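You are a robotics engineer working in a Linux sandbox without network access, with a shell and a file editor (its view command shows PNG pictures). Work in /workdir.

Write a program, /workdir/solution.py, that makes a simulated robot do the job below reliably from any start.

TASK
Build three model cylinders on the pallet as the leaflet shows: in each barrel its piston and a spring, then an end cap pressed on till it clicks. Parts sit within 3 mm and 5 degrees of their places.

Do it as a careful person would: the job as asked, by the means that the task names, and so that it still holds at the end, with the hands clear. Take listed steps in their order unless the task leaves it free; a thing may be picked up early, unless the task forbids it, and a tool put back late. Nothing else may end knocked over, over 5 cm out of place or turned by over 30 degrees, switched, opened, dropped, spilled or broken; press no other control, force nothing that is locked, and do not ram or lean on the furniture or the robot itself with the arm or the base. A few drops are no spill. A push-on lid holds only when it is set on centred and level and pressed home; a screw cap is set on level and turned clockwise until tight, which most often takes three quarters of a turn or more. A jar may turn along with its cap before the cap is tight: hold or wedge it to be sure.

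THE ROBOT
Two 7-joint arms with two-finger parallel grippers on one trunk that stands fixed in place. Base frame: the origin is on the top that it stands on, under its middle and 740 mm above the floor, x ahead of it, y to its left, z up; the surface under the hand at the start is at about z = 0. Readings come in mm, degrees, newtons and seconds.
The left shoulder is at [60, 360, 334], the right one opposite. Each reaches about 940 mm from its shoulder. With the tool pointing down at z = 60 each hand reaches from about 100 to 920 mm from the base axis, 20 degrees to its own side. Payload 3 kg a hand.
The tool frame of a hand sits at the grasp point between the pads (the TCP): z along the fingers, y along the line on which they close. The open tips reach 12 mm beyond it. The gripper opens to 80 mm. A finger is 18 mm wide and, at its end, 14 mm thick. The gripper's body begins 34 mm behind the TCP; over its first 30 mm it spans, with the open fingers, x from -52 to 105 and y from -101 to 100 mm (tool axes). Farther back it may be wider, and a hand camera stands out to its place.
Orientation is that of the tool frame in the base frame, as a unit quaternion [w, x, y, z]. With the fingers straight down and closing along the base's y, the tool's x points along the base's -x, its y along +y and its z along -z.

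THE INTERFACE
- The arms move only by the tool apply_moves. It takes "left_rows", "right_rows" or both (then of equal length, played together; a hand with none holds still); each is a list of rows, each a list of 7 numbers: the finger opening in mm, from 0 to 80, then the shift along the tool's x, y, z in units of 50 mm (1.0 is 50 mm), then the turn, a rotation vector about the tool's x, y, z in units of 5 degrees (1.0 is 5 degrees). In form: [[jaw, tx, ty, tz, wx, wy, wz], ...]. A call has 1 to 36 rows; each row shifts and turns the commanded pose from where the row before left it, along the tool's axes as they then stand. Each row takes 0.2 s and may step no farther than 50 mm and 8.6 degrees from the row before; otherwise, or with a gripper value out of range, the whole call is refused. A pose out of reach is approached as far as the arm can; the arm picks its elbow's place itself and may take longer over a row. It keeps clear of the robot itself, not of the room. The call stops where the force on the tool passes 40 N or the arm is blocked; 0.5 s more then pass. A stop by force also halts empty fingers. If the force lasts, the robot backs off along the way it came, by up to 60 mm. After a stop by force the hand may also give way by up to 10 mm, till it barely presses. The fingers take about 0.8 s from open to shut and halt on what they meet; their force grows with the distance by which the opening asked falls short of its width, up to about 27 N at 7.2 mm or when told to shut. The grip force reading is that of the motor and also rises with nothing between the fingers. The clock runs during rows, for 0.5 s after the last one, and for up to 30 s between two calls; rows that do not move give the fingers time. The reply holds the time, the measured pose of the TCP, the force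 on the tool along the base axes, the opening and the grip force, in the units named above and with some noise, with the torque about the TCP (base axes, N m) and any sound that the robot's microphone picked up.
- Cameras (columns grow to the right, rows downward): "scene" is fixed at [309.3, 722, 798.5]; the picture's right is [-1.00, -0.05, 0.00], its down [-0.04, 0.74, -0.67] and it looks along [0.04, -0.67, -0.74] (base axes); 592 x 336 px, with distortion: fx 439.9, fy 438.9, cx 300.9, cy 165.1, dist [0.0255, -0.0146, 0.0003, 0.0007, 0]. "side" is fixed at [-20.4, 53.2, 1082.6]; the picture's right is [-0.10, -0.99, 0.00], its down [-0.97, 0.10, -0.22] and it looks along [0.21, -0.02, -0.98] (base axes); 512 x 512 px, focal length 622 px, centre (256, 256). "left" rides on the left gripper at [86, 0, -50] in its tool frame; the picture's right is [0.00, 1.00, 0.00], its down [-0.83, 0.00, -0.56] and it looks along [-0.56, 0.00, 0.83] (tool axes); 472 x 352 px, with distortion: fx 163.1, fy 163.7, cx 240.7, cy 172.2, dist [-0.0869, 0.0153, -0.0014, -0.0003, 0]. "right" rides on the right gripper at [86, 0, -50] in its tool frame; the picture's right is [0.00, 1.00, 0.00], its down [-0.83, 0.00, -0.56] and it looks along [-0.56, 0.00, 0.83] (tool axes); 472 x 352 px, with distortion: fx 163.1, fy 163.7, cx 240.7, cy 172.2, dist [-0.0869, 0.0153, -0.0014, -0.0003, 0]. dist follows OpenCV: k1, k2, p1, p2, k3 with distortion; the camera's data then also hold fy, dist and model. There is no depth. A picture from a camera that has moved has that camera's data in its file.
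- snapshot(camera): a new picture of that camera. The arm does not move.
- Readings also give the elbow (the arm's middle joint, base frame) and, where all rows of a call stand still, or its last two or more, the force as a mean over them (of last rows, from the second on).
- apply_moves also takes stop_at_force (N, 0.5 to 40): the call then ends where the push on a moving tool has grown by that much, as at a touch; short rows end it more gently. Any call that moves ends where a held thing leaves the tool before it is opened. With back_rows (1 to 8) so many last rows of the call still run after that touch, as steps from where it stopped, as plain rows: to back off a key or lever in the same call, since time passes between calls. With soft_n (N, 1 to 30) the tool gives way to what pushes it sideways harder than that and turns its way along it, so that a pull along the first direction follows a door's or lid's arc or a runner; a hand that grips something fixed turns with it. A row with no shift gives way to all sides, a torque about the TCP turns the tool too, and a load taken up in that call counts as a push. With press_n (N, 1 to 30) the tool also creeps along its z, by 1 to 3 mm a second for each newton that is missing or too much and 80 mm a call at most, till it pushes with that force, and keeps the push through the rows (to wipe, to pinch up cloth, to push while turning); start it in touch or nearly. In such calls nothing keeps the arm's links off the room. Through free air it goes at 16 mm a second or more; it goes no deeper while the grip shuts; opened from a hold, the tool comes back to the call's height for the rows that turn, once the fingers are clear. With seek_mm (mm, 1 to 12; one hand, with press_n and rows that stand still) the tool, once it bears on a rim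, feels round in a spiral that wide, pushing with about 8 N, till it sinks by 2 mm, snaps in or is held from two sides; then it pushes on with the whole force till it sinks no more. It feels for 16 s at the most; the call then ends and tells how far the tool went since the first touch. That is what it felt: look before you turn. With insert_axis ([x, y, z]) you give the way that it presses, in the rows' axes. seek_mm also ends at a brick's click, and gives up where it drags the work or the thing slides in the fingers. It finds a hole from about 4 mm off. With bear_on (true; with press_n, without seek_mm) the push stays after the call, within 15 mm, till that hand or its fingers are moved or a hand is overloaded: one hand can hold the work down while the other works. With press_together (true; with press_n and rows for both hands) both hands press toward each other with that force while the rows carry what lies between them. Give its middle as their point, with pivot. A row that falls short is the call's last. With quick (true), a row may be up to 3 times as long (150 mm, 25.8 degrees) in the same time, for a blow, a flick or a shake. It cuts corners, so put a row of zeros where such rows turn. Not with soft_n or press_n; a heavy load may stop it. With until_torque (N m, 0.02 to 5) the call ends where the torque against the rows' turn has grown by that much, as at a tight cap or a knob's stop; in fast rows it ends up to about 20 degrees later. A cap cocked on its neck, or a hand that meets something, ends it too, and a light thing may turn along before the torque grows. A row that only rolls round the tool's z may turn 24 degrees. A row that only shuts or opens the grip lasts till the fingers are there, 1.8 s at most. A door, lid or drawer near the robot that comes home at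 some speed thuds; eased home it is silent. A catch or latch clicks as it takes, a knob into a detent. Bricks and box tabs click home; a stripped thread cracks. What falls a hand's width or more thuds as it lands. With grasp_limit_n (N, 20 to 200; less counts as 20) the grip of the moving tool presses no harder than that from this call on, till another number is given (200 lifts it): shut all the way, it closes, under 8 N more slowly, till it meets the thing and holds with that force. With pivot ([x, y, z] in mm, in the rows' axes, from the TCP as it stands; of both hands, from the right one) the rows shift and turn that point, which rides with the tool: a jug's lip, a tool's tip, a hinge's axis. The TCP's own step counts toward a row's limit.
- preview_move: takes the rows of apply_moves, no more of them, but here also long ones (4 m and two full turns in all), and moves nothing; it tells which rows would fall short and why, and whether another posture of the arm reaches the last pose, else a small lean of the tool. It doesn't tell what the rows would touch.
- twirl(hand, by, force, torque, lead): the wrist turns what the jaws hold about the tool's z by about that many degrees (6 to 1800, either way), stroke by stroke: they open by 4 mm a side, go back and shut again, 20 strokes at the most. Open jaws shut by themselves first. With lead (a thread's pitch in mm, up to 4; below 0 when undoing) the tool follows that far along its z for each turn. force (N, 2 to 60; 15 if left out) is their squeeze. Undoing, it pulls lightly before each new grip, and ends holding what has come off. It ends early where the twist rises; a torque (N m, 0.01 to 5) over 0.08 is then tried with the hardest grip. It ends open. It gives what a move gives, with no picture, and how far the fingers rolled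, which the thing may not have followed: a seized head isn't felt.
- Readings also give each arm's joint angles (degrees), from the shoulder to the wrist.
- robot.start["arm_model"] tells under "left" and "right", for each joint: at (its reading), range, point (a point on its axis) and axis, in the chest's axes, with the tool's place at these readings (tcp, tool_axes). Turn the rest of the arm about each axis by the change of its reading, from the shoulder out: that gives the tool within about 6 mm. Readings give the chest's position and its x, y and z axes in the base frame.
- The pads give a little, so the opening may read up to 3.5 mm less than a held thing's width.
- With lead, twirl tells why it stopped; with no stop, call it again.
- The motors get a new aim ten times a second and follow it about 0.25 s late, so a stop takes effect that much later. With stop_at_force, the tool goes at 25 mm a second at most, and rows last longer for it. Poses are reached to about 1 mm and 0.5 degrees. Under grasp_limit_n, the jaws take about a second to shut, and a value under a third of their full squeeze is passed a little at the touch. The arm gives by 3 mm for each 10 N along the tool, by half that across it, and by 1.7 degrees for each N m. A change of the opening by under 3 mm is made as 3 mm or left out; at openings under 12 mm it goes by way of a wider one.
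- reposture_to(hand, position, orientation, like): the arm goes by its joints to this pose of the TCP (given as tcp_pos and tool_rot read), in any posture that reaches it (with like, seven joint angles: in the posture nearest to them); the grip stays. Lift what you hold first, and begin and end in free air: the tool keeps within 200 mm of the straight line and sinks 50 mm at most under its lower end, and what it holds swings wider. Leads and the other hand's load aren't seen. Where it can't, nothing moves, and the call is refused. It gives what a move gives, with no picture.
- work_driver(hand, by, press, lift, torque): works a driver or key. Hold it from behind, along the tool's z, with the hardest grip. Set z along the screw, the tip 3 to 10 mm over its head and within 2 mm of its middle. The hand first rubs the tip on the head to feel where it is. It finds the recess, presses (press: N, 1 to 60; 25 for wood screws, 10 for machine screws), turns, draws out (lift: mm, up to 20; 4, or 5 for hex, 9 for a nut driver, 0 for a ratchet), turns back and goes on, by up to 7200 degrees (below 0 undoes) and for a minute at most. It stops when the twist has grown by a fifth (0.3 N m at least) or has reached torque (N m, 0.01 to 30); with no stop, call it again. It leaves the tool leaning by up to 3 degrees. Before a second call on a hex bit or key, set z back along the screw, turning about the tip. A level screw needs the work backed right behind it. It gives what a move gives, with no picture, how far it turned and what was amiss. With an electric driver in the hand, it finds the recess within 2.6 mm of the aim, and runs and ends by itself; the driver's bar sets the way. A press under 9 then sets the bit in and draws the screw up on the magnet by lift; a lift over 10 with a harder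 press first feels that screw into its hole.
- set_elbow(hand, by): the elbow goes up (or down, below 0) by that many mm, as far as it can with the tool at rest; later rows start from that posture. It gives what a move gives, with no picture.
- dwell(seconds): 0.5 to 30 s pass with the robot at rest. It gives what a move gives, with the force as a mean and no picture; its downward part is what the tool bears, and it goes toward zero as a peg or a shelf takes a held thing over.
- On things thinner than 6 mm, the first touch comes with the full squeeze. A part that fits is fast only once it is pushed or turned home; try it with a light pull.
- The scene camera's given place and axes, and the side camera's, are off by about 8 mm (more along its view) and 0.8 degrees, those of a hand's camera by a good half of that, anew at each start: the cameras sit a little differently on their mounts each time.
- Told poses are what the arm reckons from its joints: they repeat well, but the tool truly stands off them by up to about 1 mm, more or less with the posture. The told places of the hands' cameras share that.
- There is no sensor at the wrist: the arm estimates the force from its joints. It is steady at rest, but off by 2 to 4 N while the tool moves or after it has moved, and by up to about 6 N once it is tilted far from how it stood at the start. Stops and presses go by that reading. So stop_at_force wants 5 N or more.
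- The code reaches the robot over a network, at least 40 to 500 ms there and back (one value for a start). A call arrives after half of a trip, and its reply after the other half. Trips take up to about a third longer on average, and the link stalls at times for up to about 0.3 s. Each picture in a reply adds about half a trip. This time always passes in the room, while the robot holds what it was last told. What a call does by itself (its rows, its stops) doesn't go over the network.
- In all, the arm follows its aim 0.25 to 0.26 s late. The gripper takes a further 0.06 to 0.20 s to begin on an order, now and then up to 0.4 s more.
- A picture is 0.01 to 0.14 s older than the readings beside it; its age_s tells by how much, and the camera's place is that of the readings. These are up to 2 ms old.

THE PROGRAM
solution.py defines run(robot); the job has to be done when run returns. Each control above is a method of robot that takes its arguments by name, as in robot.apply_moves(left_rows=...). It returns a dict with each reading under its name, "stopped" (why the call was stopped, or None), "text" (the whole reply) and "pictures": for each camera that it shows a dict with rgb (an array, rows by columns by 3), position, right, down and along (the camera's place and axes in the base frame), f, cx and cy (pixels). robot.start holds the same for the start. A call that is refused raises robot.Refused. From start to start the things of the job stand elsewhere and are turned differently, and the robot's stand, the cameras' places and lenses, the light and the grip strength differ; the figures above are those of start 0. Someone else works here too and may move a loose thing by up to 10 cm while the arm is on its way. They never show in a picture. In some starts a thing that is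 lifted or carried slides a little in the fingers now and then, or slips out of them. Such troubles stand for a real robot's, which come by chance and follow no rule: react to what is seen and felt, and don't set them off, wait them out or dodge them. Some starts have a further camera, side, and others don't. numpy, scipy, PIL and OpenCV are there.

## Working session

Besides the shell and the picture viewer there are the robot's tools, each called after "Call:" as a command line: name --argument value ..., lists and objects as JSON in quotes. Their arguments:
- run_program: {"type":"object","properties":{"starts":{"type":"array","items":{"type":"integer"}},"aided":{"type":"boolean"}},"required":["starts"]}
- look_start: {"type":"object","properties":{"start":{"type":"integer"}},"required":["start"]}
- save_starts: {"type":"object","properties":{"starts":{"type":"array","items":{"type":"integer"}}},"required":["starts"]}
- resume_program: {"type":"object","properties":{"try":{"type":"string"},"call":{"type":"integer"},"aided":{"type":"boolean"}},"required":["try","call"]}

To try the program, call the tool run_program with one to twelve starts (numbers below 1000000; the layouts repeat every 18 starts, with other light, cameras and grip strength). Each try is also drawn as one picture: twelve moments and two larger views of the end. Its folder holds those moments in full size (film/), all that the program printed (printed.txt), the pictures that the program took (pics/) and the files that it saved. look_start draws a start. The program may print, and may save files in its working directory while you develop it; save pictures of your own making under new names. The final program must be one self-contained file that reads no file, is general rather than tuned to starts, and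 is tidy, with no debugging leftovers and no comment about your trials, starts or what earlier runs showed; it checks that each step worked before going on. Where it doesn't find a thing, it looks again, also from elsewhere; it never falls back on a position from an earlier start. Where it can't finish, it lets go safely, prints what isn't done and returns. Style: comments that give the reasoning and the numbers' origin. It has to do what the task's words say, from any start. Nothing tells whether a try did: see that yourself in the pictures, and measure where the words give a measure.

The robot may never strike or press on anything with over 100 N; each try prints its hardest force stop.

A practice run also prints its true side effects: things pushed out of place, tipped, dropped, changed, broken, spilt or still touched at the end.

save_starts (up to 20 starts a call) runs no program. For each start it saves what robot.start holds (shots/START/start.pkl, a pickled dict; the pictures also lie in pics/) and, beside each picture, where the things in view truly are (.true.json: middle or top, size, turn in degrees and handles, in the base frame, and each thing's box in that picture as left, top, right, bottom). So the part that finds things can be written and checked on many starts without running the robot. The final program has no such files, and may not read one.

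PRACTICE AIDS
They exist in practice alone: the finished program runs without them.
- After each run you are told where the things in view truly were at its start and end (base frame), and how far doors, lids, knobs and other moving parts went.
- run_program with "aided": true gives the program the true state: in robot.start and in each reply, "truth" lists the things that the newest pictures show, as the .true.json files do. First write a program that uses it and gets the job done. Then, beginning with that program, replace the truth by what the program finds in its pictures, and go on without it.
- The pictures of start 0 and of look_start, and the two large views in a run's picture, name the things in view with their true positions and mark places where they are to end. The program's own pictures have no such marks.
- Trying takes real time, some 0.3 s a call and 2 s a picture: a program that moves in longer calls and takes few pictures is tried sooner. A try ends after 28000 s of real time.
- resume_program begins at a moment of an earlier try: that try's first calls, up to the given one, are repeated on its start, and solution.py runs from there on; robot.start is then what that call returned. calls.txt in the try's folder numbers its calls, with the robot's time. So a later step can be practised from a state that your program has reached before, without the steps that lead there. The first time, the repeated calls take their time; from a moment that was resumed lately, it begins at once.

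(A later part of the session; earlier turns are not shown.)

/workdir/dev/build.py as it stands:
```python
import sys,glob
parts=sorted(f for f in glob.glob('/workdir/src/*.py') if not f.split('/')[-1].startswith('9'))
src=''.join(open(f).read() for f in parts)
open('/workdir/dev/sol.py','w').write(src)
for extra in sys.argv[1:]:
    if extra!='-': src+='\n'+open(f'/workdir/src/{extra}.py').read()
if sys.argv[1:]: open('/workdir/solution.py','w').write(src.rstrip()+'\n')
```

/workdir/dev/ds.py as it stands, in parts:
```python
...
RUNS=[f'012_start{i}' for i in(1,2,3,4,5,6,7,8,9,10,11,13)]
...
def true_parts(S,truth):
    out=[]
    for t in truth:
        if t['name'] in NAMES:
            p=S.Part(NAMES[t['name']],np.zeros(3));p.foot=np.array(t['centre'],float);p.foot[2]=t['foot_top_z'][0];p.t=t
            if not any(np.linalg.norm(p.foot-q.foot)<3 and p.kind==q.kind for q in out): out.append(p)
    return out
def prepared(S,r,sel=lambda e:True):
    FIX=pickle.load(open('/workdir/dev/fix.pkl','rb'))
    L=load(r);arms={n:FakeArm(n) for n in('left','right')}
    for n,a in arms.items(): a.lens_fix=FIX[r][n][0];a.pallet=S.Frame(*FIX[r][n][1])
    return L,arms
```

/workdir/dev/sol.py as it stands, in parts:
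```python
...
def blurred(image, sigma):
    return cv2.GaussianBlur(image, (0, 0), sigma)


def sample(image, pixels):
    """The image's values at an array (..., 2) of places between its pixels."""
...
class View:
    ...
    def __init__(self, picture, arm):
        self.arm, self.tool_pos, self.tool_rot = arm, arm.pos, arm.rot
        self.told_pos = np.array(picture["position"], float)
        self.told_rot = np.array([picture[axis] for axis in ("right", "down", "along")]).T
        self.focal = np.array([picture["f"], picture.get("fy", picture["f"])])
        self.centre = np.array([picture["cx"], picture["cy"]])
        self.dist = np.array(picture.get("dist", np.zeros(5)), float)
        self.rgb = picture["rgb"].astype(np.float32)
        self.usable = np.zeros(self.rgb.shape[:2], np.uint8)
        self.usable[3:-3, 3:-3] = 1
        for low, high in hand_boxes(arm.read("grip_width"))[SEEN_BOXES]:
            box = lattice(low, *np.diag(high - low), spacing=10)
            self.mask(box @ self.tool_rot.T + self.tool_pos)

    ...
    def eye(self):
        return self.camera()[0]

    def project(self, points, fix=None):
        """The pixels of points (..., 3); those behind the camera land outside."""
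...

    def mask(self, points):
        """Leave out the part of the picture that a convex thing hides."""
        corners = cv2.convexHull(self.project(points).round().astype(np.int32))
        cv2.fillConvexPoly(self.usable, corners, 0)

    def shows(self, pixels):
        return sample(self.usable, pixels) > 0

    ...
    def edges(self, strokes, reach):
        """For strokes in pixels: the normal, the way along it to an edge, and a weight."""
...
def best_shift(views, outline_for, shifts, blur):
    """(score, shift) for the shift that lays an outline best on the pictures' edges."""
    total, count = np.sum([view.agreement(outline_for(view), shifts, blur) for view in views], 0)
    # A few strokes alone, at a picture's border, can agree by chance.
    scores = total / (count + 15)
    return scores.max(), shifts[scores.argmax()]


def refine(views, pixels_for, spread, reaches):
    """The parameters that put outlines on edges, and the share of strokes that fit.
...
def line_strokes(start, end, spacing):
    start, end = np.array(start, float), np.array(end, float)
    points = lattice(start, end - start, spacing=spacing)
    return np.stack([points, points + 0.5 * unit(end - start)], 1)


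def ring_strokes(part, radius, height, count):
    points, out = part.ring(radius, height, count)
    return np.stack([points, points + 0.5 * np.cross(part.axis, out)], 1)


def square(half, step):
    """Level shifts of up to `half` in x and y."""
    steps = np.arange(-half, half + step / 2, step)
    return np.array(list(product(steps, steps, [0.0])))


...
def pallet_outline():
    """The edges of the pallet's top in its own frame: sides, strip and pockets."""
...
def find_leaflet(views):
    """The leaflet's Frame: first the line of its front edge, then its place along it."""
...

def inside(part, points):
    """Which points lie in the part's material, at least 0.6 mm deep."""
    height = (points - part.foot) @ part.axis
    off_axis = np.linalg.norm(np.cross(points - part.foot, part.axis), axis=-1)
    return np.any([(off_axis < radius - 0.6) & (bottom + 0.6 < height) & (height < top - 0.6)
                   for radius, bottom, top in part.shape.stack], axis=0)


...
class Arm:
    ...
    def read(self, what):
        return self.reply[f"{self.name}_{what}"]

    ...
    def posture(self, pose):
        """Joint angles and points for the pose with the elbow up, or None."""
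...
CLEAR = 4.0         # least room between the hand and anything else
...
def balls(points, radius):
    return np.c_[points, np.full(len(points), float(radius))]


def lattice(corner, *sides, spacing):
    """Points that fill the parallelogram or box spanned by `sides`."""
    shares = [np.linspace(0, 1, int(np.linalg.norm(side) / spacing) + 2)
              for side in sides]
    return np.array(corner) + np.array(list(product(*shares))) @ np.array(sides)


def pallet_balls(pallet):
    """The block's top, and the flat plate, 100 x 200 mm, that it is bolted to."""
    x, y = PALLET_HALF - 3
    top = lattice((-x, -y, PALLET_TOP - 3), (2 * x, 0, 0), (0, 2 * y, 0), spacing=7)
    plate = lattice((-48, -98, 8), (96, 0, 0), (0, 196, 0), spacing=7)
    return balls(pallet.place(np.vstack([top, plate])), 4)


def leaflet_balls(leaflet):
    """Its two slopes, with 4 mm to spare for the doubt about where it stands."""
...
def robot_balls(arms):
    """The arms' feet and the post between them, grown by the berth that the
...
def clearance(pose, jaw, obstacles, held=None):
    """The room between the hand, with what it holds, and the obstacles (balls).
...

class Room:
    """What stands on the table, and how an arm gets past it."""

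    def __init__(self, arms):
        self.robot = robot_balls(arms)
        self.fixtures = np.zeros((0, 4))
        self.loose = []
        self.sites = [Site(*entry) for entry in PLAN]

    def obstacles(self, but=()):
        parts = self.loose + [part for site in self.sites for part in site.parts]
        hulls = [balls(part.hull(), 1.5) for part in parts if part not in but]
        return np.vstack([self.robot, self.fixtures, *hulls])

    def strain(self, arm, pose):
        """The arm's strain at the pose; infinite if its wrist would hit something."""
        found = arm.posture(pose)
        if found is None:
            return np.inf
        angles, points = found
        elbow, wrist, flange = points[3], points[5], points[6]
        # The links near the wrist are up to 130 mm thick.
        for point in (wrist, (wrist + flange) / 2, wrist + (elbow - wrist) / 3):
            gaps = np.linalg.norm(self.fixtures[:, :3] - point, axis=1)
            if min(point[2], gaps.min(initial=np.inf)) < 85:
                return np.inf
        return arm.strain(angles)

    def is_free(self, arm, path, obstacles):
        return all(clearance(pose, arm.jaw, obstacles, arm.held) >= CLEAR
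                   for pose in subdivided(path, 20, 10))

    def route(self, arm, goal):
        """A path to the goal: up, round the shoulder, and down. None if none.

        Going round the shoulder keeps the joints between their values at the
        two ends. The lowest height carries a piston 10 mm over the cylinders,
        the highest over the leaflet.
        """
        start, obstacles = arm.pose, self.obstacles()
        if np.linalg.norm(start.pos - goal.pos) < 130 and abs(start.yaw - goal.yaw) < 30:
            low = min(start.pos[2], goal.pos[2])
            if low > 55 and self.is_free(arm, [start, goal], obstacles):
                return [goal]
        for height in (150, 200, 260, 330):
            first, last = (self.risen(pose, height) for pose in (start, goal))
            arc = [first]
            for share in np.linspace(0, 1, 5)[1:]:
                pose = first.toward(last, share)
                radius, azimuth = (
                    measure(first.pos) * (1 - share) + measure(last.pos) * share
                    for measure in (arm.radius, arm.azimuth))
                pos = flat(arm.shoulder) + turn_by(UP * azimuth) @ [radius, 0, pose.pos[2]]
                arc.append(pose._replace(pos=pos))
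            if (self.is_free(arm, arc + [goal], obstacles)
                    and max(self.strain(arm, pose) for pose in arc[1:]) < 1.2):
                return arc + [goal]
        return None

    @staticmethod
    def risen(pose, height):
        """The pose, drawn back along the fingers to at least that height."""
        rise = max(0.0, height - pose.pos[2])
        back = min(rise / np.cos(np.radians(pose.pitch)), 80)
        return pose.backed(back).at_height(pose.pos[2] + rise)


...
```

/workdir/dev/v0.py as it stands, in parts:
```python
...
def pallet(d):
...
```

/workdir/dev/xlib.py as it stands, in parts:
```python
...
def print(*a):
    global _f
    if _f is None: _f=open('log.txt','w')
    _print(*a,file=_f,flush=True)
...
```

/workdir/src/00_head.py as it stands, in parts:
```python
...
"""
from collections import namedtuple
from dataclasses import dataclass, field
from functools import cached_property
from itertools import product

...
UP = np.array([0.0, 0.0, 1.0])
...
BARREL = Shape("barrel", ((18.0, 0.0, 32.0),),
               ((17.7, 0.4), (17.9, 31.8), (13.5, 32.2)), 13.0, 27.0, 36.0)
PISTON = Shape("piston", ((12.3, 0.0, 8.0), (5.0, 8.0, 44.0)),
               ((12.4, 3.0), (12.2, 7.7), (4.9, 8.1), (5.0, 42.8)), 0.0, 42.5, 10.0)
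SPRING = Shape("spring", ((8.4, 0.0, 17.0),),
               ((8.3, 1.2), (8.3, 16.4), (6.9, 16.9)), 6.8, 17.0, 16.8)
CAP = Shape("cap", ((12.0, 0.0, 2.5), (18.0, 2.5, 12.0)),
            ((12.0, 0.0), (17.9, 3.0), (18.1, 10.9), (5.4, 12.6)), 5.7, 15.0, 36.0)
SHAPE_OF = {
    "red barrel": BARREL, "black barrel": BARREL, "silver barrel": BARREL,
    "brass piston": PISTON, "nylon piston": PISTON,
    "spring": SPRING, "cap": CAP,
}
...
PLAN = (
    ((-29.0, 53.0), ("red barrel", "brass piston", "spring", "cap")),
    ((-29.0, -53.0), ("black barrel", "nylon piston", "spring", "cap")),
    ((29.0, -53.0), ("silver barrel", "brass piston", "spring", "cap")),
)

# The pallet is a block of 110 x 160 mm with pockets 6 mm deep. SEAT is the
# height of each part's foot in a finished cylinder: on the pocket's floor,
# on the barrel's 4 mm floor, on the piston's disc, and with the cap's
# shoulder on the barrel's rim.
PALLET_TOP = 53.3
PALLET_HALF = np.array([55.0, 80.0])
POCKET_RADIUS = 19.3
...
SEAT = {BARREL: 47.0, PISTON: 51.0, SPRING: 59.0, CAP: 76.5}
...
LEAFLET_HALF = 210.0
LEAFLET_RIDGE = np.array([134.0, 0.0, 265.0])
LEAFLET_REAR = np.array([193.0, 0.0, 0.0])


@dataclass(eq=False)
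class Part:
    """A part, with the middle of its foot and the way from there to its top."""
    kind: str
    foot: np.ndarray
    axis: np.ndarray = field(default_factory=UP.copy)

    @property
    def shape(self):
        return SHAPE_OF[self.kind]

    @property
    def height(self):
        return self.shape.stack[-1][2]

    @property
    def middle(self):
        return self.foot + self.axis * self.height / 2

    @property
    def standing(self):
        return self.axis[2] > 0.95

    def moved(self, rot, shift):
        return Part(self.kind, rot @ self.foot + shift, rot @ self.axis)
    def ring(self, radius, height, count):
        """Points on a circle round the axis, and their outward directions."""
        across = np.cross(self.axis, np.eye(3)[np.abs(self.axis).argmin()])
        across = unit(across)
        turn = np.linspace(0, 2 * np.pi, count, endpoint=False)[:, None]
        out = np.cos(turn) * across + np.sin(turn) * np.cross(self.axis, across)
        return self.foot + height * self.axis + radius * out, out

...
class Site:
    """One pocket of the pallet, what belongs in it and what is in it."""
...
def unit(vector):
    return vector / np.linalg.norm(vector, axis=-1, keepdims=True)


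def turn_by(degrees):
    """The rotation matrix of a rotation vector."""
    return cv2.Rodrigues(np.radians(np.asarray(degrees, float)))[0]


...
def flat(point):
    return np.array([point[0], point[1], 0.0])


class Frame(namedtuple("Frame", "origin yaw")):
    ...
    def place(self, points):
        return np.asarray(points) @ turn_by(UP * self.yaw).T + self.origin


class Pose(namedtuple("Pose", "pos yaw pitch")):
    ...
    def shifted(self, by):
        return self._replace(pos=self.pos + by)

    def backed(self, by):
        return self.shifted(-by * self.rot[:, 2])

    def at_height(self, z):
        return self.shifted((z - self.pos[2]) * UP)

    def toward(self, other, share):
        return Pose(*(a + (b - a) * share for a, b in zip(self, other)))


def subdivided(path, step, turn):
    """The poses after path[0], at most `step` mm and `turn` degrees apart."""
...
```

```bash
cd /workdir && python3 - <<'EOF'
p='/workdir/src/20_vision.py';s=open(p).read()
a=s.index("def inside(part, points)")
s=s[:a]+'''# Typical colours under any of the lights, as logarithms of the ratio of the
# part's red, green and blue to those of the table beside it.
TINTS = {
    "red barrel": (-0.25, -1.15, -1.05), "black barrel": (-1.4, -1.3, -1.15),
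    "silver barrel": (0.0, 0.05, 0.2), "brass piston": (-0.3, -0.4, -1.1),
    "nylon piston": (0.0, 0.05, 0.15), "spring": (-0.6, -0.55, -0.45),
    "cap": (-1.35, -0.5, 0.25),
}

# Edge scores: a part's own outline gets 0.65 to 1.3 from afar and 0.4 or more
# from close by, a wrong outline up to 0.5, the bare table under 0.2.
FOUND = 0.52
STILL_THERE = 0.3


def part_outline(part, eye, spacing):
    """The rims and flanks that can be seen from `eye`."""
    stack = part.shape.stack
    strokes = [ring_strokes(part, radius, height, int(2 * np.pi * radius / spacing) + 4)
               for radius, height in part.shape.rims]
    aside = np.cross(part.axis, eye - part.foot)
    distance = np.linalg.norm(aside)
    for (radius, bottom, top), side in product(stack, (-1, 1)):
        if distance > 2 * radius + 20 and top - bottom > 3:
            # A flank is where the line of sight grazes the cylinder.
            near = radius / distance
            flank = part.foot + near * (np.cross(aside, part.axis) * near
                                        + side * np.sqrt(1 - near ** 2) * aside)
            slant = np.linalg.norm(eye - part.foot) / distance
            strokes.append(line_strokes(flank + part.axis * (bottom + 1),
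                                        flank + part.axis * (top - 1), spacing * slant))
    strokes = np.vstack(strokes)
    # A stroke is hidden if its ray to the eye runs 0.6 mm deep through the part.
    rays = strokes[:, :1] + unit(eye - strokes[:, :1]) * np.arange(2.5, 50, 1.5)[:, None]
    height = (rays - part.foot) @ part.axis
    off_axis = np.linalg.norm(np.cross(rays - part.foot, part.axis), axis=-1)
    inside = [(off_axis < radius - 0.6) & (bottom + 0.6 < height) & (height < top - 0.6)
              for radius, bottom, top in stack]
    return strokes[~np.any(inside, axis=(0, 2))]


def tint(views, part):
    """The colour where the part would be, in the terms of TINTS; None if unseen."""
    core = np.vstack([part.ring((radius + part.shape.bore) / 2, height, 8)[0]
                      for radius, bottom, top in part.shape.stack
                      for height in (top - 1, (bottom + top) / 2)])
    beside = Part(part.kind, flat(part.middle) + UP * part.lowest).ring(36, 0, 24)[0]
    tints = []
    for view in views:
        pixels = [view.project(points) for points in (core, beside)]
        colours = [sample(view.rgb, each)[view.shows(each)] for each in pixels]
        if min(map(len, colours)) >= 8:
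            inner, outer = (np.median(np.log(each + 10), axis=0) for each in colours)
            tints.append(inner - outer)
    return np.median(tints, axis=0) if tints else None


def fit_part(views, part, spread, axes=np.eye(3)):
    """The part, shifted along and turned about `axes` to lie on the edges."""
    outlines = {view: part_outline(part, view.eye, 1.5) for view in views}

    def motion(by):
        rot = turn_by(axes @ by[3:])
        return rot, part.middle + axes @ by[:3] - rot @ part.middle

    def pixels_for(view, by):
        rot, shift = motion(by)
        return view.project(outlines[view] @ rot.T + shift)

    return part.moved(*motion(refine(views, pixels_for, spread, (3, 2, 2))[0]))


def resting_spread(part):
    """How far a part at rest may be off: an upright one only sideways."""
    return [3, 3, 0.1, 0, 0, 0] if abs(part.axis[2]) > 0.99 else [3, 3, 1, 3, 3, 10]


def fallen_axes(shape):
    """The ways that a part can rest other than on its foot."""
    # A piston's rod slopes down from the disc's edge to its own end.
    slope = (12.3 - 5) / 36 if shape is PISTON else 0
    axes = [unit(turn_by(UP * yaw) @ [1, 0, -slope])
            for yaw in range(0, 180 if shape is SPRING else 360, 15)]
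    return axes + [-UP] * (shape in (BARREL, CAP))


def identify(views, spot, kinds, axes_for):
    """(merit, Part) for the likeliest of the kinds at rest within 15 mm of the spot."""
    views = [view for view in views if view.shows(view.project(spot + 10 * UP))]
    best = (0.0, None)
    for shape in dict.fromkeys(SHAPE_OF[kind] for kind in kinds if views):
        alike = [kind for kind in kinds if SHAPE_OF[kind] is shape]
        tried = []
        for axis in axes_for(shape):
            part = Part(alike[0], spot, axis)
            part.foot = part.foot + spot - flat(part.middle) - UP * part.lowest
            score, shift = best_shift(views, lambda view: part_outline(part, view.eye, 4),
                                      square(15, 2), 0.8)
            tried.append((score, part.foot + shift, axis))
        score, foot, axis = max(tried, key=lambda entry: entry[0])
        colour = tint(views, Part(alike[0], foot, axis)) if score > best[0] else None
        for kind in alike * (colour is not None):
            # Shadow and glare change the brightness more than the hue.
            miss = colour - TINTS[kind]
            merit = score - 0.8 * np.sum((miss - 0.7 * miss.mean()) ** 2)
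            if merit > best[0]:
                best = (merit, Part(kind, foot, axis))
    return best


def busy_spots(views, room):
    """Places on the free table where nearly every picture shows edges.

    A thing covers its own place from all sides, and others from some only.
    """
    places = np.stack(np.meshgrid(np.arange(-60, 680, 3.0), np.arange(-660, 660, 3.0), 8.0), -1)
    places = places[:, :, 0]
    seen = []
    for view in views:
        pixels = view.project(places)
        busy = sample(blurred(np.linalg.norm(view.grain, axis=2), 2.5), pixels)
        seen.append(np.where(view.shows(pixels), busy, np.inf))
    count = np.isfinite(seen).sum(0)
    fused = np.take_along_axis(np.sort(seen, axis=0), count[None] // 4, 0)[0]
    fused = blurred(np.where(count > 0, fused, 0).astype(np.float32), 1.5)
    peaks = places[(fused == ndimage.maximum_filter(fused, 9)) & (fused > 0.25)]
    taken = np.vstack([room.fixtures, room.robot - [0, 0, 0, 25]])
    return [flat(spot) for spot in peaks
            if (np.linalg.norm(taken[:, :3] - spot, axis=1) - taken[:, 3]).min() > 3]


def pallet_spots(pallet):
    """Places where a dropped part may rest on the pallet's top or its plate."""
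    top = lattice((-42, -66, PALLET_TOP), (84, 0, 0), (0, 132, 0), spacing=30)
    ledges = lattice((-40, -88, PLATE_TOP), (80, 0, 0), (0, 176, 0), spacing=30)
    return list(pallet.place(np.vstack([top, ledges[np.abs(ledges[:, 1]) > 80]])))


def find_parts(views, room):
    """The loose parts. What doesn't stand on the table is sought only if missing."""
    for view in views:
        view.mask(room.leaflet.place(LEAFLET_CORNERS))
    on_table = [view.without(room.pallet.place(PALLET_CORNERS)) for view in views]
    spots = busy_spots(on_table, room)
    built = [part for site in room.sites for part in site.parts]
    found = []
    for seen, places, axes_for in (
            (on_table, spots, lambda shape: [UP]),
            (on_table, spots, fallen_axes),
            (views, pallet_spots(room.pallet), lambda shape: [UP, *fallen_axes(shape)])):
        kinds = list(room.missing(found)) if found else list(SHAPE_OF)
        readings = [identify(seen, spot, kinds, axes_for) for spot in places
                    if all(np.linalg.norm(flat(spot - part.middle)) > 22 for part in found)]
        for merit, part in sorted(readings, key=lambda entry: -entry[0]):
            if (merit > FOUND and [each.kind for each in found].count(part.kind) < KIT[part.kind]
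                    and all(np.linalg.norm(part.middle - other.middle) > 18
                            for other in found + built)):
                found.append(fit_part(seen, part, resting_spread(part)))
                found[-1].merit = merit
    return found


def sight_part(views, part):
    """The part as close pictures show it, or None if it isn't in the last one.

    If it has moved, the earlier pictures are out of date.
    """
    score, shift = best_shift(views[-1:], lambda view: part_outline(part, view.eye, 1.5),
                              square(10, 1), 1.0)
    if score < STILL_THERE:
        return None
    if np.linalg.norm(shift) > 2.5:
        views = views[-1:]
    return fit_part(views, part.moved(np.eye(3), shift), resting_spread(part))


def sight_held(view, held):
    """The held part in the tool frame, as the picture shows it.

    One picture can't tell a shift toward the camera's side from one along
    the fingers, so a slide is taken to be downward, as weight would make it.
    The pads centre the part; what it seems off between them is the camera's
    error, which is kept, because it is in the sighting of the target too.
    """
    part = held.moved(view.tool_rot, view.tool_pos)
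    drops = np.arange(-8, 12.1, 0.5)[:, None] * -UP
    _, shift = best_shift([view], lambda _: part_outline(part, view.eye, 1.5), drops, 1.0)
    axes = np.array([np.cross(view.tool_rot[:, 1], UP), view.tool_rot[:, 1], UP]).T
    seen = fit_part([view], part.moved(np.eye(3), shift), [0.05, 1, 2, 0, 3, 0], axes)
    moved = seen.middle - part.middle
    # The fit itself scatters by up to 1.5 mm and 4 degrees.
    if abs(moved[2]) < 1.5 and seen.axis @ part.axis > np.cos(np.radians(4)):
        seen = part.moved(np.eye(3), axes[:, 1] * (moved @ axes[:, 1]))
    return seen.moved(view.tool_rot.T, -view.tool_rot.T @ view.tool_pos)


def sight_pocket(view, pallet, site):
    """The middle of an empty pocket, from its rim and the pallet's edges near it."""
    outline = pallet_outline()
    near = np.linalg.norm(outline[:, 0, :2] - site.offset, axis=1) < 50
    strokes = pallet.place(outline[near])
    shift, _ = refine([view], lambda view, by: view.project(strokes + flat(by)), [1, 1], (3, 2, 2))
    return pallet.place([*site.offset, 0]) + flat(shift)


def shows_top(view, part):
    """Whether the part's uppermost rims are seen where it was put."""
    rims = [ring_strokes(part, radius, height, 24) for radius, height in part.shape.rims
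            if height > part.height - 2]
    shows_top.score = best_shift([view], lambda _: np.vstack(rims), square(2, 0.5), 0.8)[0]
    return shows_top.score > STILL_THERE
'''
s=s.replace('''    def shows(self, pixels):''','''    def without(self, points):
        """A twin of this view in which a convex thing is masked."""
        twin = copy(self)
        twin.usable = self.usable.copy()
        twin.mask(points)
        return twin

    def shows(self, pixels):''')
s=s.replace('''    def mask(self, points):
        """Leave out the part of the picture that a convex thing hides."""
        corners = cv2.convexHull(self.project(points).round().astype(np.int32))
        cv2.fillConvexPoly(self.usable, corners, 0)
''','''    def mask(self, corners):
        """Leave out the part of the picture that a convex thing hides."""
        # The lens bends straight edges, so points along them are needed too.
        points = np.linspace(corners[:, None], corners, 12).reshape(-1, 3)
        hull = cv2.convexHull(self.project(points).round().astype(np.int32))
        cv2.fillConvexPoly(self.usable, hull, 0)
''')
s=s.replace('''            box = lattice(low, *np.diag(high - low), spacing=10)
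            self.mask(box @ self.tool_rot.T + self.tool_pos)''','''            corners = np.array(list(product(*zip(low, high))))
            self.mask(corners @ self.tool_rot.T + self.tool_pos)''')
open(p,'w').write(s)

p='/workdir/src/00_head.py';s=open(p).read()
s=s.replace("from collections import namedtuple\n","from collections import Counter, namedtuple\nfrom copy import copy\n").replace("from itertools import product","from itertools import islice, product")
s=s.replace('''"spring", "cap")),
)
''','''"spring", "cap")),
)
KIT = Counter(kind for _, kinds in PLAN for kind in kinds)
''')
s=s.replace('''# The pallet is a block of 110 x 160 mm with pockets 6 mm deep. SEAT is the
# height of each part's foot in a finished cylinder: on the pocket's floor,
# on the barrel's 4 mm floor, on the piston's disc, and with the cap's
# shoulder on the barrel's rim.
PALLET_TOP = 53.3
''','''# The pallet is a block of 110 x 160 mm with pockets 6 mm deep, raised over a
# plate of 100 x 200 mm. SEAT is the height of each part's foot in a finished
# cylinder: on the pocket's floor, on the barrel's 4 mm floor, on the piston's
# disc, and with the cap's shoulder on the barrel's rim.
PALLET_TOP = 53.3
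PLATE_TOP = 14.0
PALLET_CORNERS = np.array([*product((-55, 55), (-80, 80), [PALLET_TOP]),
                           *product((-50, 50), (-100, 100), (0, PLATE_TOP))])
''')
s=s.replace('''LEAFLET_REAR = np.array([193.0, 0.0, 0.0])
''','''LEAFLET_REAR = np.array([193.0, 0.0, 0.0])
LEAFLET_CORNERS = np.array([corner + np.array([0, side * LEAFLET_HALF, 0])
                            for corner in (0, LEAFLET_RIDGE, LEAFLET_REAR) for side in (-1, 1)])
''')
s=s.replace('''    @property
    def standing(self):''','''    @property
    def lowest(self):
        return self.hull()[:, 2].min()

    @property
    def highest(self):
        return self.hull()[:, 2].max()

    @property
    def standing(self):''')
open(p,'w').write(s)

p='/workdir/src/40_room.py';s=open(p).read()
s=s.replace("plate = lattice((-48, -98, 8), (96","plate = lattice((-48, -98, PLATE_TOP - 4), (96")
a=s.index("class Room:")
s=s[:a]+'''class Room:
    """What stands on the table, and how an arm gets past it."""

    def __init__(self, arms):
        self.robot = robot_balls(arms)
        self.pallet = self.leaflet = None
        self.fixtures = np.zeros((0, 4))
        self.loose = []
        self.sites = [Site(*entry) for entry in PLAN]

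    def furnish(self, pallet, leaflet):
        self.pallet, self.leaflet = pallet, leaflet
        self.fixtures = np.vstack([pallet_balls(pallet), leaflet_balls(leaflet)])

    def built(self):
        return [part for site in self.sites for part in site.parts]

    def missing(self, loose):
        """The kinds of the kit that are neither built in nor among these parts."""
        return KIT - Counter(part.kind for part in loose + self.built())

    def obstacles(self, but=()):
        hulls = [balls(part.hull(), 1.5) for part in self.loose + self.built()
                 if part not in but]
        return np.vstack([self.robot, self.fixtures, *hulls])

    def strain(self, arm, pose):
        """The arm's strain at the pose; infinite if its wrist would hit something."""
        found = arm.posture(pose)
        if found is None:
            return np.inf
        angles, points = found
        elbow, wrist, flange = points[3], points[5], points[6]
        # The links near the wrist are up to 130 mm thick.
        for point in (wrist, (wrist + flange) / 2, wrist + (elbow - wrist) / 3):
            gaps = np.linalg.norm(self.fixtures[:, :3] - point, axis=1)
            if min(point[2], gaps.min(initial=np.inf)) < 85:
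                return np.inf
        return arm.strain(angles)

    def is_free(self, arm, path):
        """Whether the hand has room all along. It may start with less, if
        that doesn't shrink on the first leg."""
        obstacles = self.obstacles()
        at_start = clearance(path[0], arm.jaw, obstacles, arm.held)
        return all(clearance(pose, arm.jaw, obstacles, arm.held) >= least
                   for leg, least in ((path[:2], min(CLEAR, max(at_start - 1, 0.5))),
                                      (path[1:], CLEAR))
                   for pose in subdivided(leg, 15, 8))

    def routes(self, arm, goal):
        """Free paths to the goal: straight, or up, round the shoulder and down.

        Going round the shoulder keeps the joints between their values at the
        two ends. The lowest height carries a piston 10 mm over the cylinders,
        the highest over the leaflet. An end that lies between the robot's
        feet is left or entered from the front.
        """
        start = arm.pose
        near = np.linalg.norm(start.pos - goal.pos) < 130 and abs(start.yaw - goal.yaw) < 30
        if near and min(start.pos[2], goal.pos[2]) > 55 and self.is_free(arm, [start, goal]):
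            yield [goal]
        for height, fronts in product((150, 200, 260, 330), ((0, 0), (110, 0), (0, 110))):
            up, down = (self.risen(pose, height) for pose in (start, goal))
            first, last = (pose.shifted([front, 0, 0]) for pose, front in zip((up, down), fronts))
            arc = []
            for share in np.linspace(0, 1, 5):
                pose = first.toward(last, share)
                radius, azimuth = (
                    measure(first.pos) * (1 - share) + measure(last.pos) * share
                    for measure in (arm.radius, arm.azimuth))
                pos = flat(arm.shoulder) + turn_by(UP * azimuth) @ [radius, 0, pose.pos[2]]
                arc.append(pose._replace(pos=pos))
            path = [up, *arc, down, goal]
            if (self.is_free(arm, [start, *path])
                    and max(self.strain(arm, pose) for pose in arc[1:]) < 1.2):
                yield path

    @staticmethod
    def risen(pose, height):
        """The pose, drawn back along the fingers to at least that height."""
        rise = max(0.0, height - pose.pos[2])
        back = min(rise / np.cos(np.radians(pose.pitch)), 80)
        return pose.backed(back).at_height(pose.pos[2] + rise)
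'''
open(p,'w').write(s)
p='/workdir/src/20_vision.py';s=open(p).read()
s=s.replace("    built = [part for site in room.sites for part in site.parts]\n","").replace("in found + built))","in found + room.built()))")
open(p,'w').write(s)
EOF
cat > dev/t_find.py <<'EOF'
from ds import *
import sol as S,time,collections
idf=S.identify;M=[]
def identify(*a): r=idf(*a);M.append(r);return r
S.identify=identify
for r in (sys.argv[1:] or RUNS):
    L,arms=prepared(S,r);V,_=views(L[:12],S,arms)
    for a in arms.values(): a.shoulder=np.array([60,360*a.side,334.])
    room=S.Room(list(arms.values()));room.furnish(arms['left'].pallet,S.find_leaflet(V));t=time.time();M.clear()
    F=S.find_parts(V,room);T=true_parts(S,[t for e in L[:12] for t in e['truth']])
    err=[min([np.linalg.norm(p.foot-q.foot) for q in T if q.kind==p.kind]) for p in F]
    false=[(round(m,2),p.kind,p.foot[:2].round().tolist()) for m,p in M if p and min(np.linalg.norm(p.foot-q.foot) for q in T)>22]
    print(r,len(F),'maxerr',round(max(err),1),'min merit',[(round(p.merit,2),p.kind) for p in F[-2:]],'false',sorted(false)[-1:],len(M),round(time.time()-t,1))
EOF
cat > dev/t_top.py <<'EOF'
from ds import *
import sol as S,time,collections
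R=collections.defaultdict(list)
for r in (sys.argv[1:] or RUNS):
    if r.endswith('t6'): continue
    L,arms=prepared(S,r)
    for e in L:
        if not e['site'] or e['tag'][-3:]=='825' or 'insert' not in e['tag']: continue
        v=views([e],S,arms)[0][0];off,parts=e['site'];pal=v.arm.pallet;c=pal.place([*off,0])
        if np.linalg.norm((v.eye-c)[:2])>10: continue
        kinds=[k for o,k in S.PLAN if o==off][0];n=len(parts)
        if n==0: R['pocket'].append(S.sight_pocket(v,pal,S.Site(off,kinds))-c)
        else:
            b=S.Part(kinds[0],c+47*S.UP);b=S.sight_part([v],b) if n<4 else b
            if b is None: print('no barrel',r,e['i']);continue
            if n<4: R['barrel-truth'].append(b.foot-min(true_parts(S,e['truth']),key=lambda p:np.linalg.norm(p.foot-b.foot)).foot)
            c=S.flat(b.foot)
        for k in(n-1,n):
            if 0<=k<4 and e['tag'][-3:]=='841':
                sh=S.SHAPE_OF[kinds[k]];S.shows_top(v,S.Part(kinds[k],c+S.SEAT[sh]*S.UP));R[kinds[k]+(' present' if k<n else ' absent')].append([S.shows_top.score])
for k,a in sorted(R.items()):
    a=np.array(a);print(k,len(a),np.percentile(a,[0,10,50,90,100],axis=0).T.round(2).tolist())
EOF
python3 dev/build.py; cd dev; python3 t_find.py & python3 t_top.py > /tmp/top.txt; wait; cat /tmp/top.txt
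```

```text
barrel-truth 156 [[-1.13, -0.45, 0.07, 0.73, 1.92], [-1.26, -0.8, -0.26, 0.52, 1.11], [-0.07, -0.03, 0.0, 0.06, 0.14]]
black barrel present 11 [[1.03, 1.05, 1.14, 1.24, 1.26]]
brass piston absent 22 [[0.21, 0.24, 0.36, 0.44, 0.45]]
brass piston present 19 [[0.57, 0.6, 0.73, 0.83, 0.85]]
cap absent 23 [[0.45, 0.46, 0.51, 0.59, 0.72]]
cap present 17 [[1.04, 1.05, 1.11, 1.21, 1.21]]
nylon piston absent 11 [[0.2, 0.22, 0.26, 0.43, 0.49]]
nylon piston present 9 [[0.81, 0.83, 0.98, 1.02, 1.03]]
pocket 34 [[-0.47, -0.31, 0.05, 0.31, 0.4], [-0.43, -0.26, -0.05, 0.15, 0.27], [0.0, 0.0, 0.0, 0.0, 0.0]]
red barrel present 11 [[1.0, 1.01, 1.11, 1.19, 1.19]]
silver barrel present 11 [[0.67, 0.69, 0.78, 0.94, 0.95]]
spring absent 28 [[0.39, 0.42, 0.51, 0.59, 0.61]]
spring present 23 [[0.68, 0.71, 0.76, 0.83, 0.88]]Traceback (most recent call last):
  File "/workdir/dev/t_find.py", line 10, in <module>
    F=S.find_parts(V,room);T=true_parts(S,[t for e in L[:12] for t in e['truth']])
  File "/workdir/dev/sol.py", line 668, in find_parts
    readings = [identify(seen, spot, kinds, axes_for) for spot in places
                ~~~~~~~~^^^^^^^^^^^^^^^^^^^^^^^^^^^^^
  File "/workdir/dev/t_find.py", line 4, in identify
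    def identify(*a): r=idf(*a);M.append(r);return r
                        ~~~^^^^
  File "/workdir/dev/sol.py", line 606, in identify
    views = [view for view in views if view.shows(view.project(spot + 10 * UP))]
                                       ~~~~~~~~~~^^^^^^^^^^^^^^^^^^^^^^^^^^^^^^
  File "/workdir/dev/sol.py", line 298, in shows
    return sample(self.usable, pixels) > 0
           ~~~~~~^^^^^^^^^^^^^^^^^^^^^
  File "/workdir/dev/sol.py", line 231, in sample
    return values.reshape(*pixels.shape[:-1], *image.shape[2:])
           ~~~~~~~~~~~~~~^^^^^^^^^^^^^^^^^^^^^^^^^^^^^^^^^^^^^^
TypeError: reshape() takes exactly 1 argument (0 given)
```

```bash
cd /workdir && ls -la . src dev && cat src/00_head.py
```

```text
.:
total 40
drwxr-xr-x  9 agent agent 4096 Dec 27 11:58 .
drwxr-xr-x 22 root  root  4096 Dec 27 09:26 ..
drwxr-xr-x  2 agent agent 4096 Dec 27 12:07 dev
drwxr-xr-x  2 agent agent 4096 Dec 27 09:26 pics
drwxr-xr-x 34 agent agent 4096 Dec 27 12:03 runs
drwxr-xr-x 20 agent agent 4096 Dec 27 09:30 shots
-rw-r--r--  1 agent agent 1347 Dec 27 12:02 solution.py
drwxr-xr-x  2 agent agent 4096 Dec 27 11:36 src
drwxr-xr-x  3 agent agent 4096 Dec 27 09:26 start0
drwxr-xr-x  2 agent agent 4096 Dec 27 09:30 view

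dev:
total 168
drwxr-xr-x 2 agent agent  4096 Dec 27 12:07 .
drwxr-xr-x 9 agent agent  4096 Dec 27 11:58 ..
-rwxr-xr-x 1 agent agent   335 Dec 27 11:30 L
-rw-r--r-- 1 agent agent   369 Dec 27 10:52 build.py
-rw-r--r-- 1 agent agent  1034 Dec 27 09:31 common.py
-rw-r--r-- 1 agent agent  2695 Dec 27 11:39 ds.py
-rw-r--r-- 1 agent agent  4119 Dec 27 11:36 fix.pkl
-rw-r--r-- 1 agent agent   750 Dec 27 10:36 mont.py
-rw-r--r-- 1 agent agent  1458 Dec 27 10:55 plan_test.py
-rw-r--r-- 1 agent agent   935 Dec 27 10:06 post.py
-rw-r--r-- 1 agent agent  1134 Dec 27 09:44 prof.py
-rw-r--r-- 1 agent agent   472 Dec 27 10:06 reach.py
-rw-r--r-- 1 agent agent   585 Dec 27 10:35 reach2.py
-rw-r--r-- 1 agent agent 64462 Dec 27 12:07 sol.py
-rw-r--r-- 1 agent agent   872 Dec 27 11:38 t_busy.py
-rw-r--r-- 1 agent agent  1185 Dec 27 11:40 t_close.py
-rw-r--r-- 1 agent agent   866 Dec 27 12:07 t_find.py
-rw-r--r-- 1 agent agent  1199 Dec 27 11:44 t_held.py
-rw-r--r-- 1 agent agent   595 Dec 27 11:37 t_leaf.py
-rw-r--r-- 1 agent agent  1112 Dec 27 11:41 t_over.py
-rw-r--r-- 1 agent agent   705 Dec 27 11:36 t_pal.py
-rw-r--r-- 1 agent agent  1617 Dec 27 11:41 t_rims.py
-rw-r--r-- 1 agent agent   922 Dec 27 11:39 t_score.py
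-rw-r--r-- 1 agent agent  1242 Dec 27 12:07 t_top.py
-rw-r--r-- 1 agent agent  3942 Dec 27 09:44 v0.py
-rw-r--r-- 1 agent agent  3700 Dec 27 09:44 xlib.py

src:
total 84
drwxr-xr-x 2 agent agent  4096 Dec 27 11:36 .
drwxr-xr-x 9 agent agent  4096 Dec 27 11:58 ..
-rw-r--r-- 1 agent agent  7400 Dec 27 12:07 00_head.py
-rw-r--r-- 1 agent agent 24869 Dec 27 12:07 20_vision.py
-rw-r--r-- 1 agent agent  8122 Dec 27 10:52 30_arm.py
-rw-r--r-- 1 agent agent  8078 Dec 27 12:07 40_room.py
-rw-r--r-- 1 agent agent 15993 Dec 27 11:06 50_job.py
-rw-r--r-- 1 agent agent  2562 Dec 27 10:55 90_log.py
-rw-r--r-- 1 agent agent  2595 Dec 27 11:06 91_aided.py
"""Build three model cylinders on the pallet, as the leaflet shows.

Units are mm, degrees and newtons. Places are in the robot's base frame,
whose z = 0 is the table top, unless they are said to be in the tool frame.
"""
from collections import Counter, namedtuple
from copy import copy
from dataclasses import dataclass, field
from functools import cached_property
from itertools import islice, product

import cv2
import numpy as np
from scipy import ndimage
from scipy.optimize import least_squares
from scipy.spatial.transform import Rotation

UP = np.array([0.0, 0.0, 1.0])

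# --------------------------------------------------------------------------
# The kit
# --------------------------------------------------------------------------

# Every part is a stack of cylinders (radius, bottom, top), counted from its
# foot. `rims` are the circles (radius, height) that show as edges, which
# chamfers and the piston's seal move a little. `bore` is the radius of the
# opening in its top. `grip` is the height of the TCP over the foot with the
# fingers straight down: as deep as it can be while the tips, 12 mm lower,
# still clear what the part is put into. `width` is the diameter there.
Shape = namedtuple("Shape", "name stack rims bore grip width")
BARREL = Shape("barrel", ((18.0, 0.0, 32.0),),
               ((17.7, 0.4), (17.9, 31.8), (13.5, 32.2)), 13.0, 27.0, 36.0)
PISTON = Shape("piston", ((12.3, 0.0, 8.0), (5.0, 8.0, 44.0)),
               ((12.4, 3.0), (12.2, 7.7), (4.9, 8.1), (5.0, 42.8)), 0.0, 42.5, 10.0)
SPRING = Shape("spring", ((8.4, 0.0, 17.0),),
               ((8.3, 1.2), (8.3, 16.4), (6.9, 16.9)), 6.8, 17.0, 16.8)
CAP = Shape("cap", ((12.0, 0.0, 2.5), (18.0, 2.5, 12.0)),
            ((12.0, 0.0), (17.9, 3.0), (18.1, 10.9), (5.4, 12.6)), 5.7, 15.0, 36.0)

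SHAPE_OF = {
    "red barrel": BARREL, "black barrel": BARREL, "silver barrel": BARREL,
    "brass piston": PISTON, "nylon piston": PISTON,
    "spring": SPRING, "cap": CAP,
}

# The leaflet's plan. The pallet's own x points away from its orange strip,
# its y to the left of that; the fourth pocket, (29, 53), stays empty. The
# leaflet's steps go layer by layer: all barrels, all pistons, and so on.
PLAN = (
    ((-29.0, 53.0), ("red barrel", "brass piston", "spring", "cap")),
    ((-29.0, -53.0), ("black barrel", "nylon piston", "spring", "cap")),
    ((29.0, -53.0), ("silver barrel", "brass piston", "spring", "cap")),
)
KIT = Counter(kind for _, kinds in PLAN for kind in kinds)

# The pallet is a block of 110 x 160 mm with pockets 6 mm deep, raised over a
# plate of 100 x 200 mm. SEAT is the height of each part's foot in a finished
# cylinder: on the pocket's floor, on the barrel's 4 mm floor, on the piston's
# disc, and with the cap's shoulder on the barrel's rim.
PALLET_TOP = 53.3
PLATE_TOP = 14.0
PALLET_CORNERS = np.array([*product((-55, 55), (-80, 80), [PALLET_TOP]),
                           *product((-50, 50), (-100, 100), (0, PLATE_TOP))])
PALLET_HALF = np.array([55.0, 80.0])
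POCKET_RADIUS = 19.3
STRIP_X = (-53.0, -45.0)
SEAT = {BARREL: 47.0, PISTON: 51.0, SPRING: 59.0, CAP: 76.5}

# The leaflet stands like a tent: 420 mm wide, 265 mm high, its ridge 134 mm
# and its rear foot 193 mm behind its front edge.
LEAFLET_HALF = 210.0
LEAFLET_RIDGE = np.array([134.0, 0.0, 265.0])
LEAFLET_REAR = np.array([193.0, 0.0, 0.0])
LEAFLET_CORNERS = np.array([corner + np.array([0, side * LEAFLET_HALF, 0])
                            for corner in (0, LEAFLET_RIDGE, LEAFLET_REAR) for side in (-1, 1)])


@dataclass(eq=False)
class Part:
    """A part, with the middle of its foot and the way from there to its top."""
    kind: str
    foot: np.ndarray
    axis: np.ndarray = field(default_factory=UP.copy)

    @property
    def shape(self):
        return SHAPE_OF[self.kind]

    @property
    def height(self):
        return self.shape.stack[-1][2]

    @property
    def middle(self):
        return self.foot + self.axis * self.height / 2

    @property
    def lowest(self):
        return self.hull()[:, 2].min()

    @property
    def highest(self):
        return self.hull()[:, 2].max()

    @property
    def standing(self):
        return self.axis[2] > 0.95

    def moved(self, rot, shift):
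        return Part(self.kind, rot @ self.foot + shift, rot @ self.axis)

    def ring(self, radius, height, count):
        """Points on a circle round the axis, and their outward directions."""
        across = np.cross(self.axis, np.eye(3)[np.abs(self.axis).argmin()])
        across = unit(across)
        turn = np.linspace(0, 2 * np.pi, count, endpoint=False)[:, None]
        out = np.cos(turn) * across + np.sin(turn) * np.cross(self.axis, across)
        return self.foot + height * self.axis + radius * out, out

    def hull(self):
        """Points on the outside, at most 10 mm apart."""
        return np.vstack([
            self.ring(radius, height, 16)[0]
            for radius, bottom, top in self.shape.stack
            for height in np.linspace(bottom, top, int((top - bottom) / 10) + 2)])


@dataclass(eq=False)
class Site:
    """One pocket of the pallet, what belongs in it and what is in it."""
    offset: tuple
    kinds: tuple
    parts: list = field(default_factory=list)


# --------------------------------------------------------------------------
# Geometry
# --------------------------------------------------------------------------

def unit(vector):
    return vector / np.linalg.norm(vector, axis=-1, keepdims=True)


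def turn_by(degrees):
    """The rotation matrix of a rotation vector."""
    return cv2.Rodrigues(np.radians(np.asarray(degrees, float)))[0]


def turn_of(rot):
    """The rotation vector of a rotation matrix."""
    return np.degrees(Rotation.from_matrix(rot).as_rotvec())


def bearing(vector):
    return np.degrees(np.arctan2(vector[1], vector[0]))


def wrapped(angle):
    return (angle + 180) % 360 - 180


def flat(point):
    return np.array([point[0], point[1], 0.0])


class Frame(namedtuple("Frame", "origin yaw")):
    """Where a thing that stands level is, and how it is turned."""

    def place(self, points):
        return np.asarray(points) @ turn_by(UP * self.yaw).T + self.origin


class Pose(namedtuple("Pose", "pos yaw pitch")):
    """A tool pose whose closing line is level.

    At yaw 0 and pitch 0 the fingers point down and the camera is on the
    robot's side. A positive pitch raises the camera and swings the
    fingertips under it. Yaw isn't wrapped, so that it tells how the last
    joint is wound.
    """

    @property
    def rot(self):
        return turn_by(UP * self.yaw) @ turn_by([0, 180 + self.pitch, 0])

    def shifted(self, by):
        return self._replace(pos=self.pos + by)

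    def backed(self, by):
        return self.shifted(-by * self.rot[:, 2])

    def at_height(self, z):
        return self.shifted((z - self.pos[2]) * UP)

    def toward(self, other, share):
        return Pose(*(a + (b - a) * share for a, b in zip(self, other)))


def subdivided(path, step, turn):
    """The poses after path[0], at most `step` mm and `turn` degrees apart."""
    poses = []
    for a, b in zip(path, path[1:]):
        count = max(np.linalg.norm(b.pos - a.pos) / step,
                    np.hypot(b.yaw - a.yaw, b.pitch - a.pitch) / turn)
        count = max(1, int(np.ceil(count)))
        poses += [a.toward(b, (i + 1) / count) for i in range(count)]
    return poses
```

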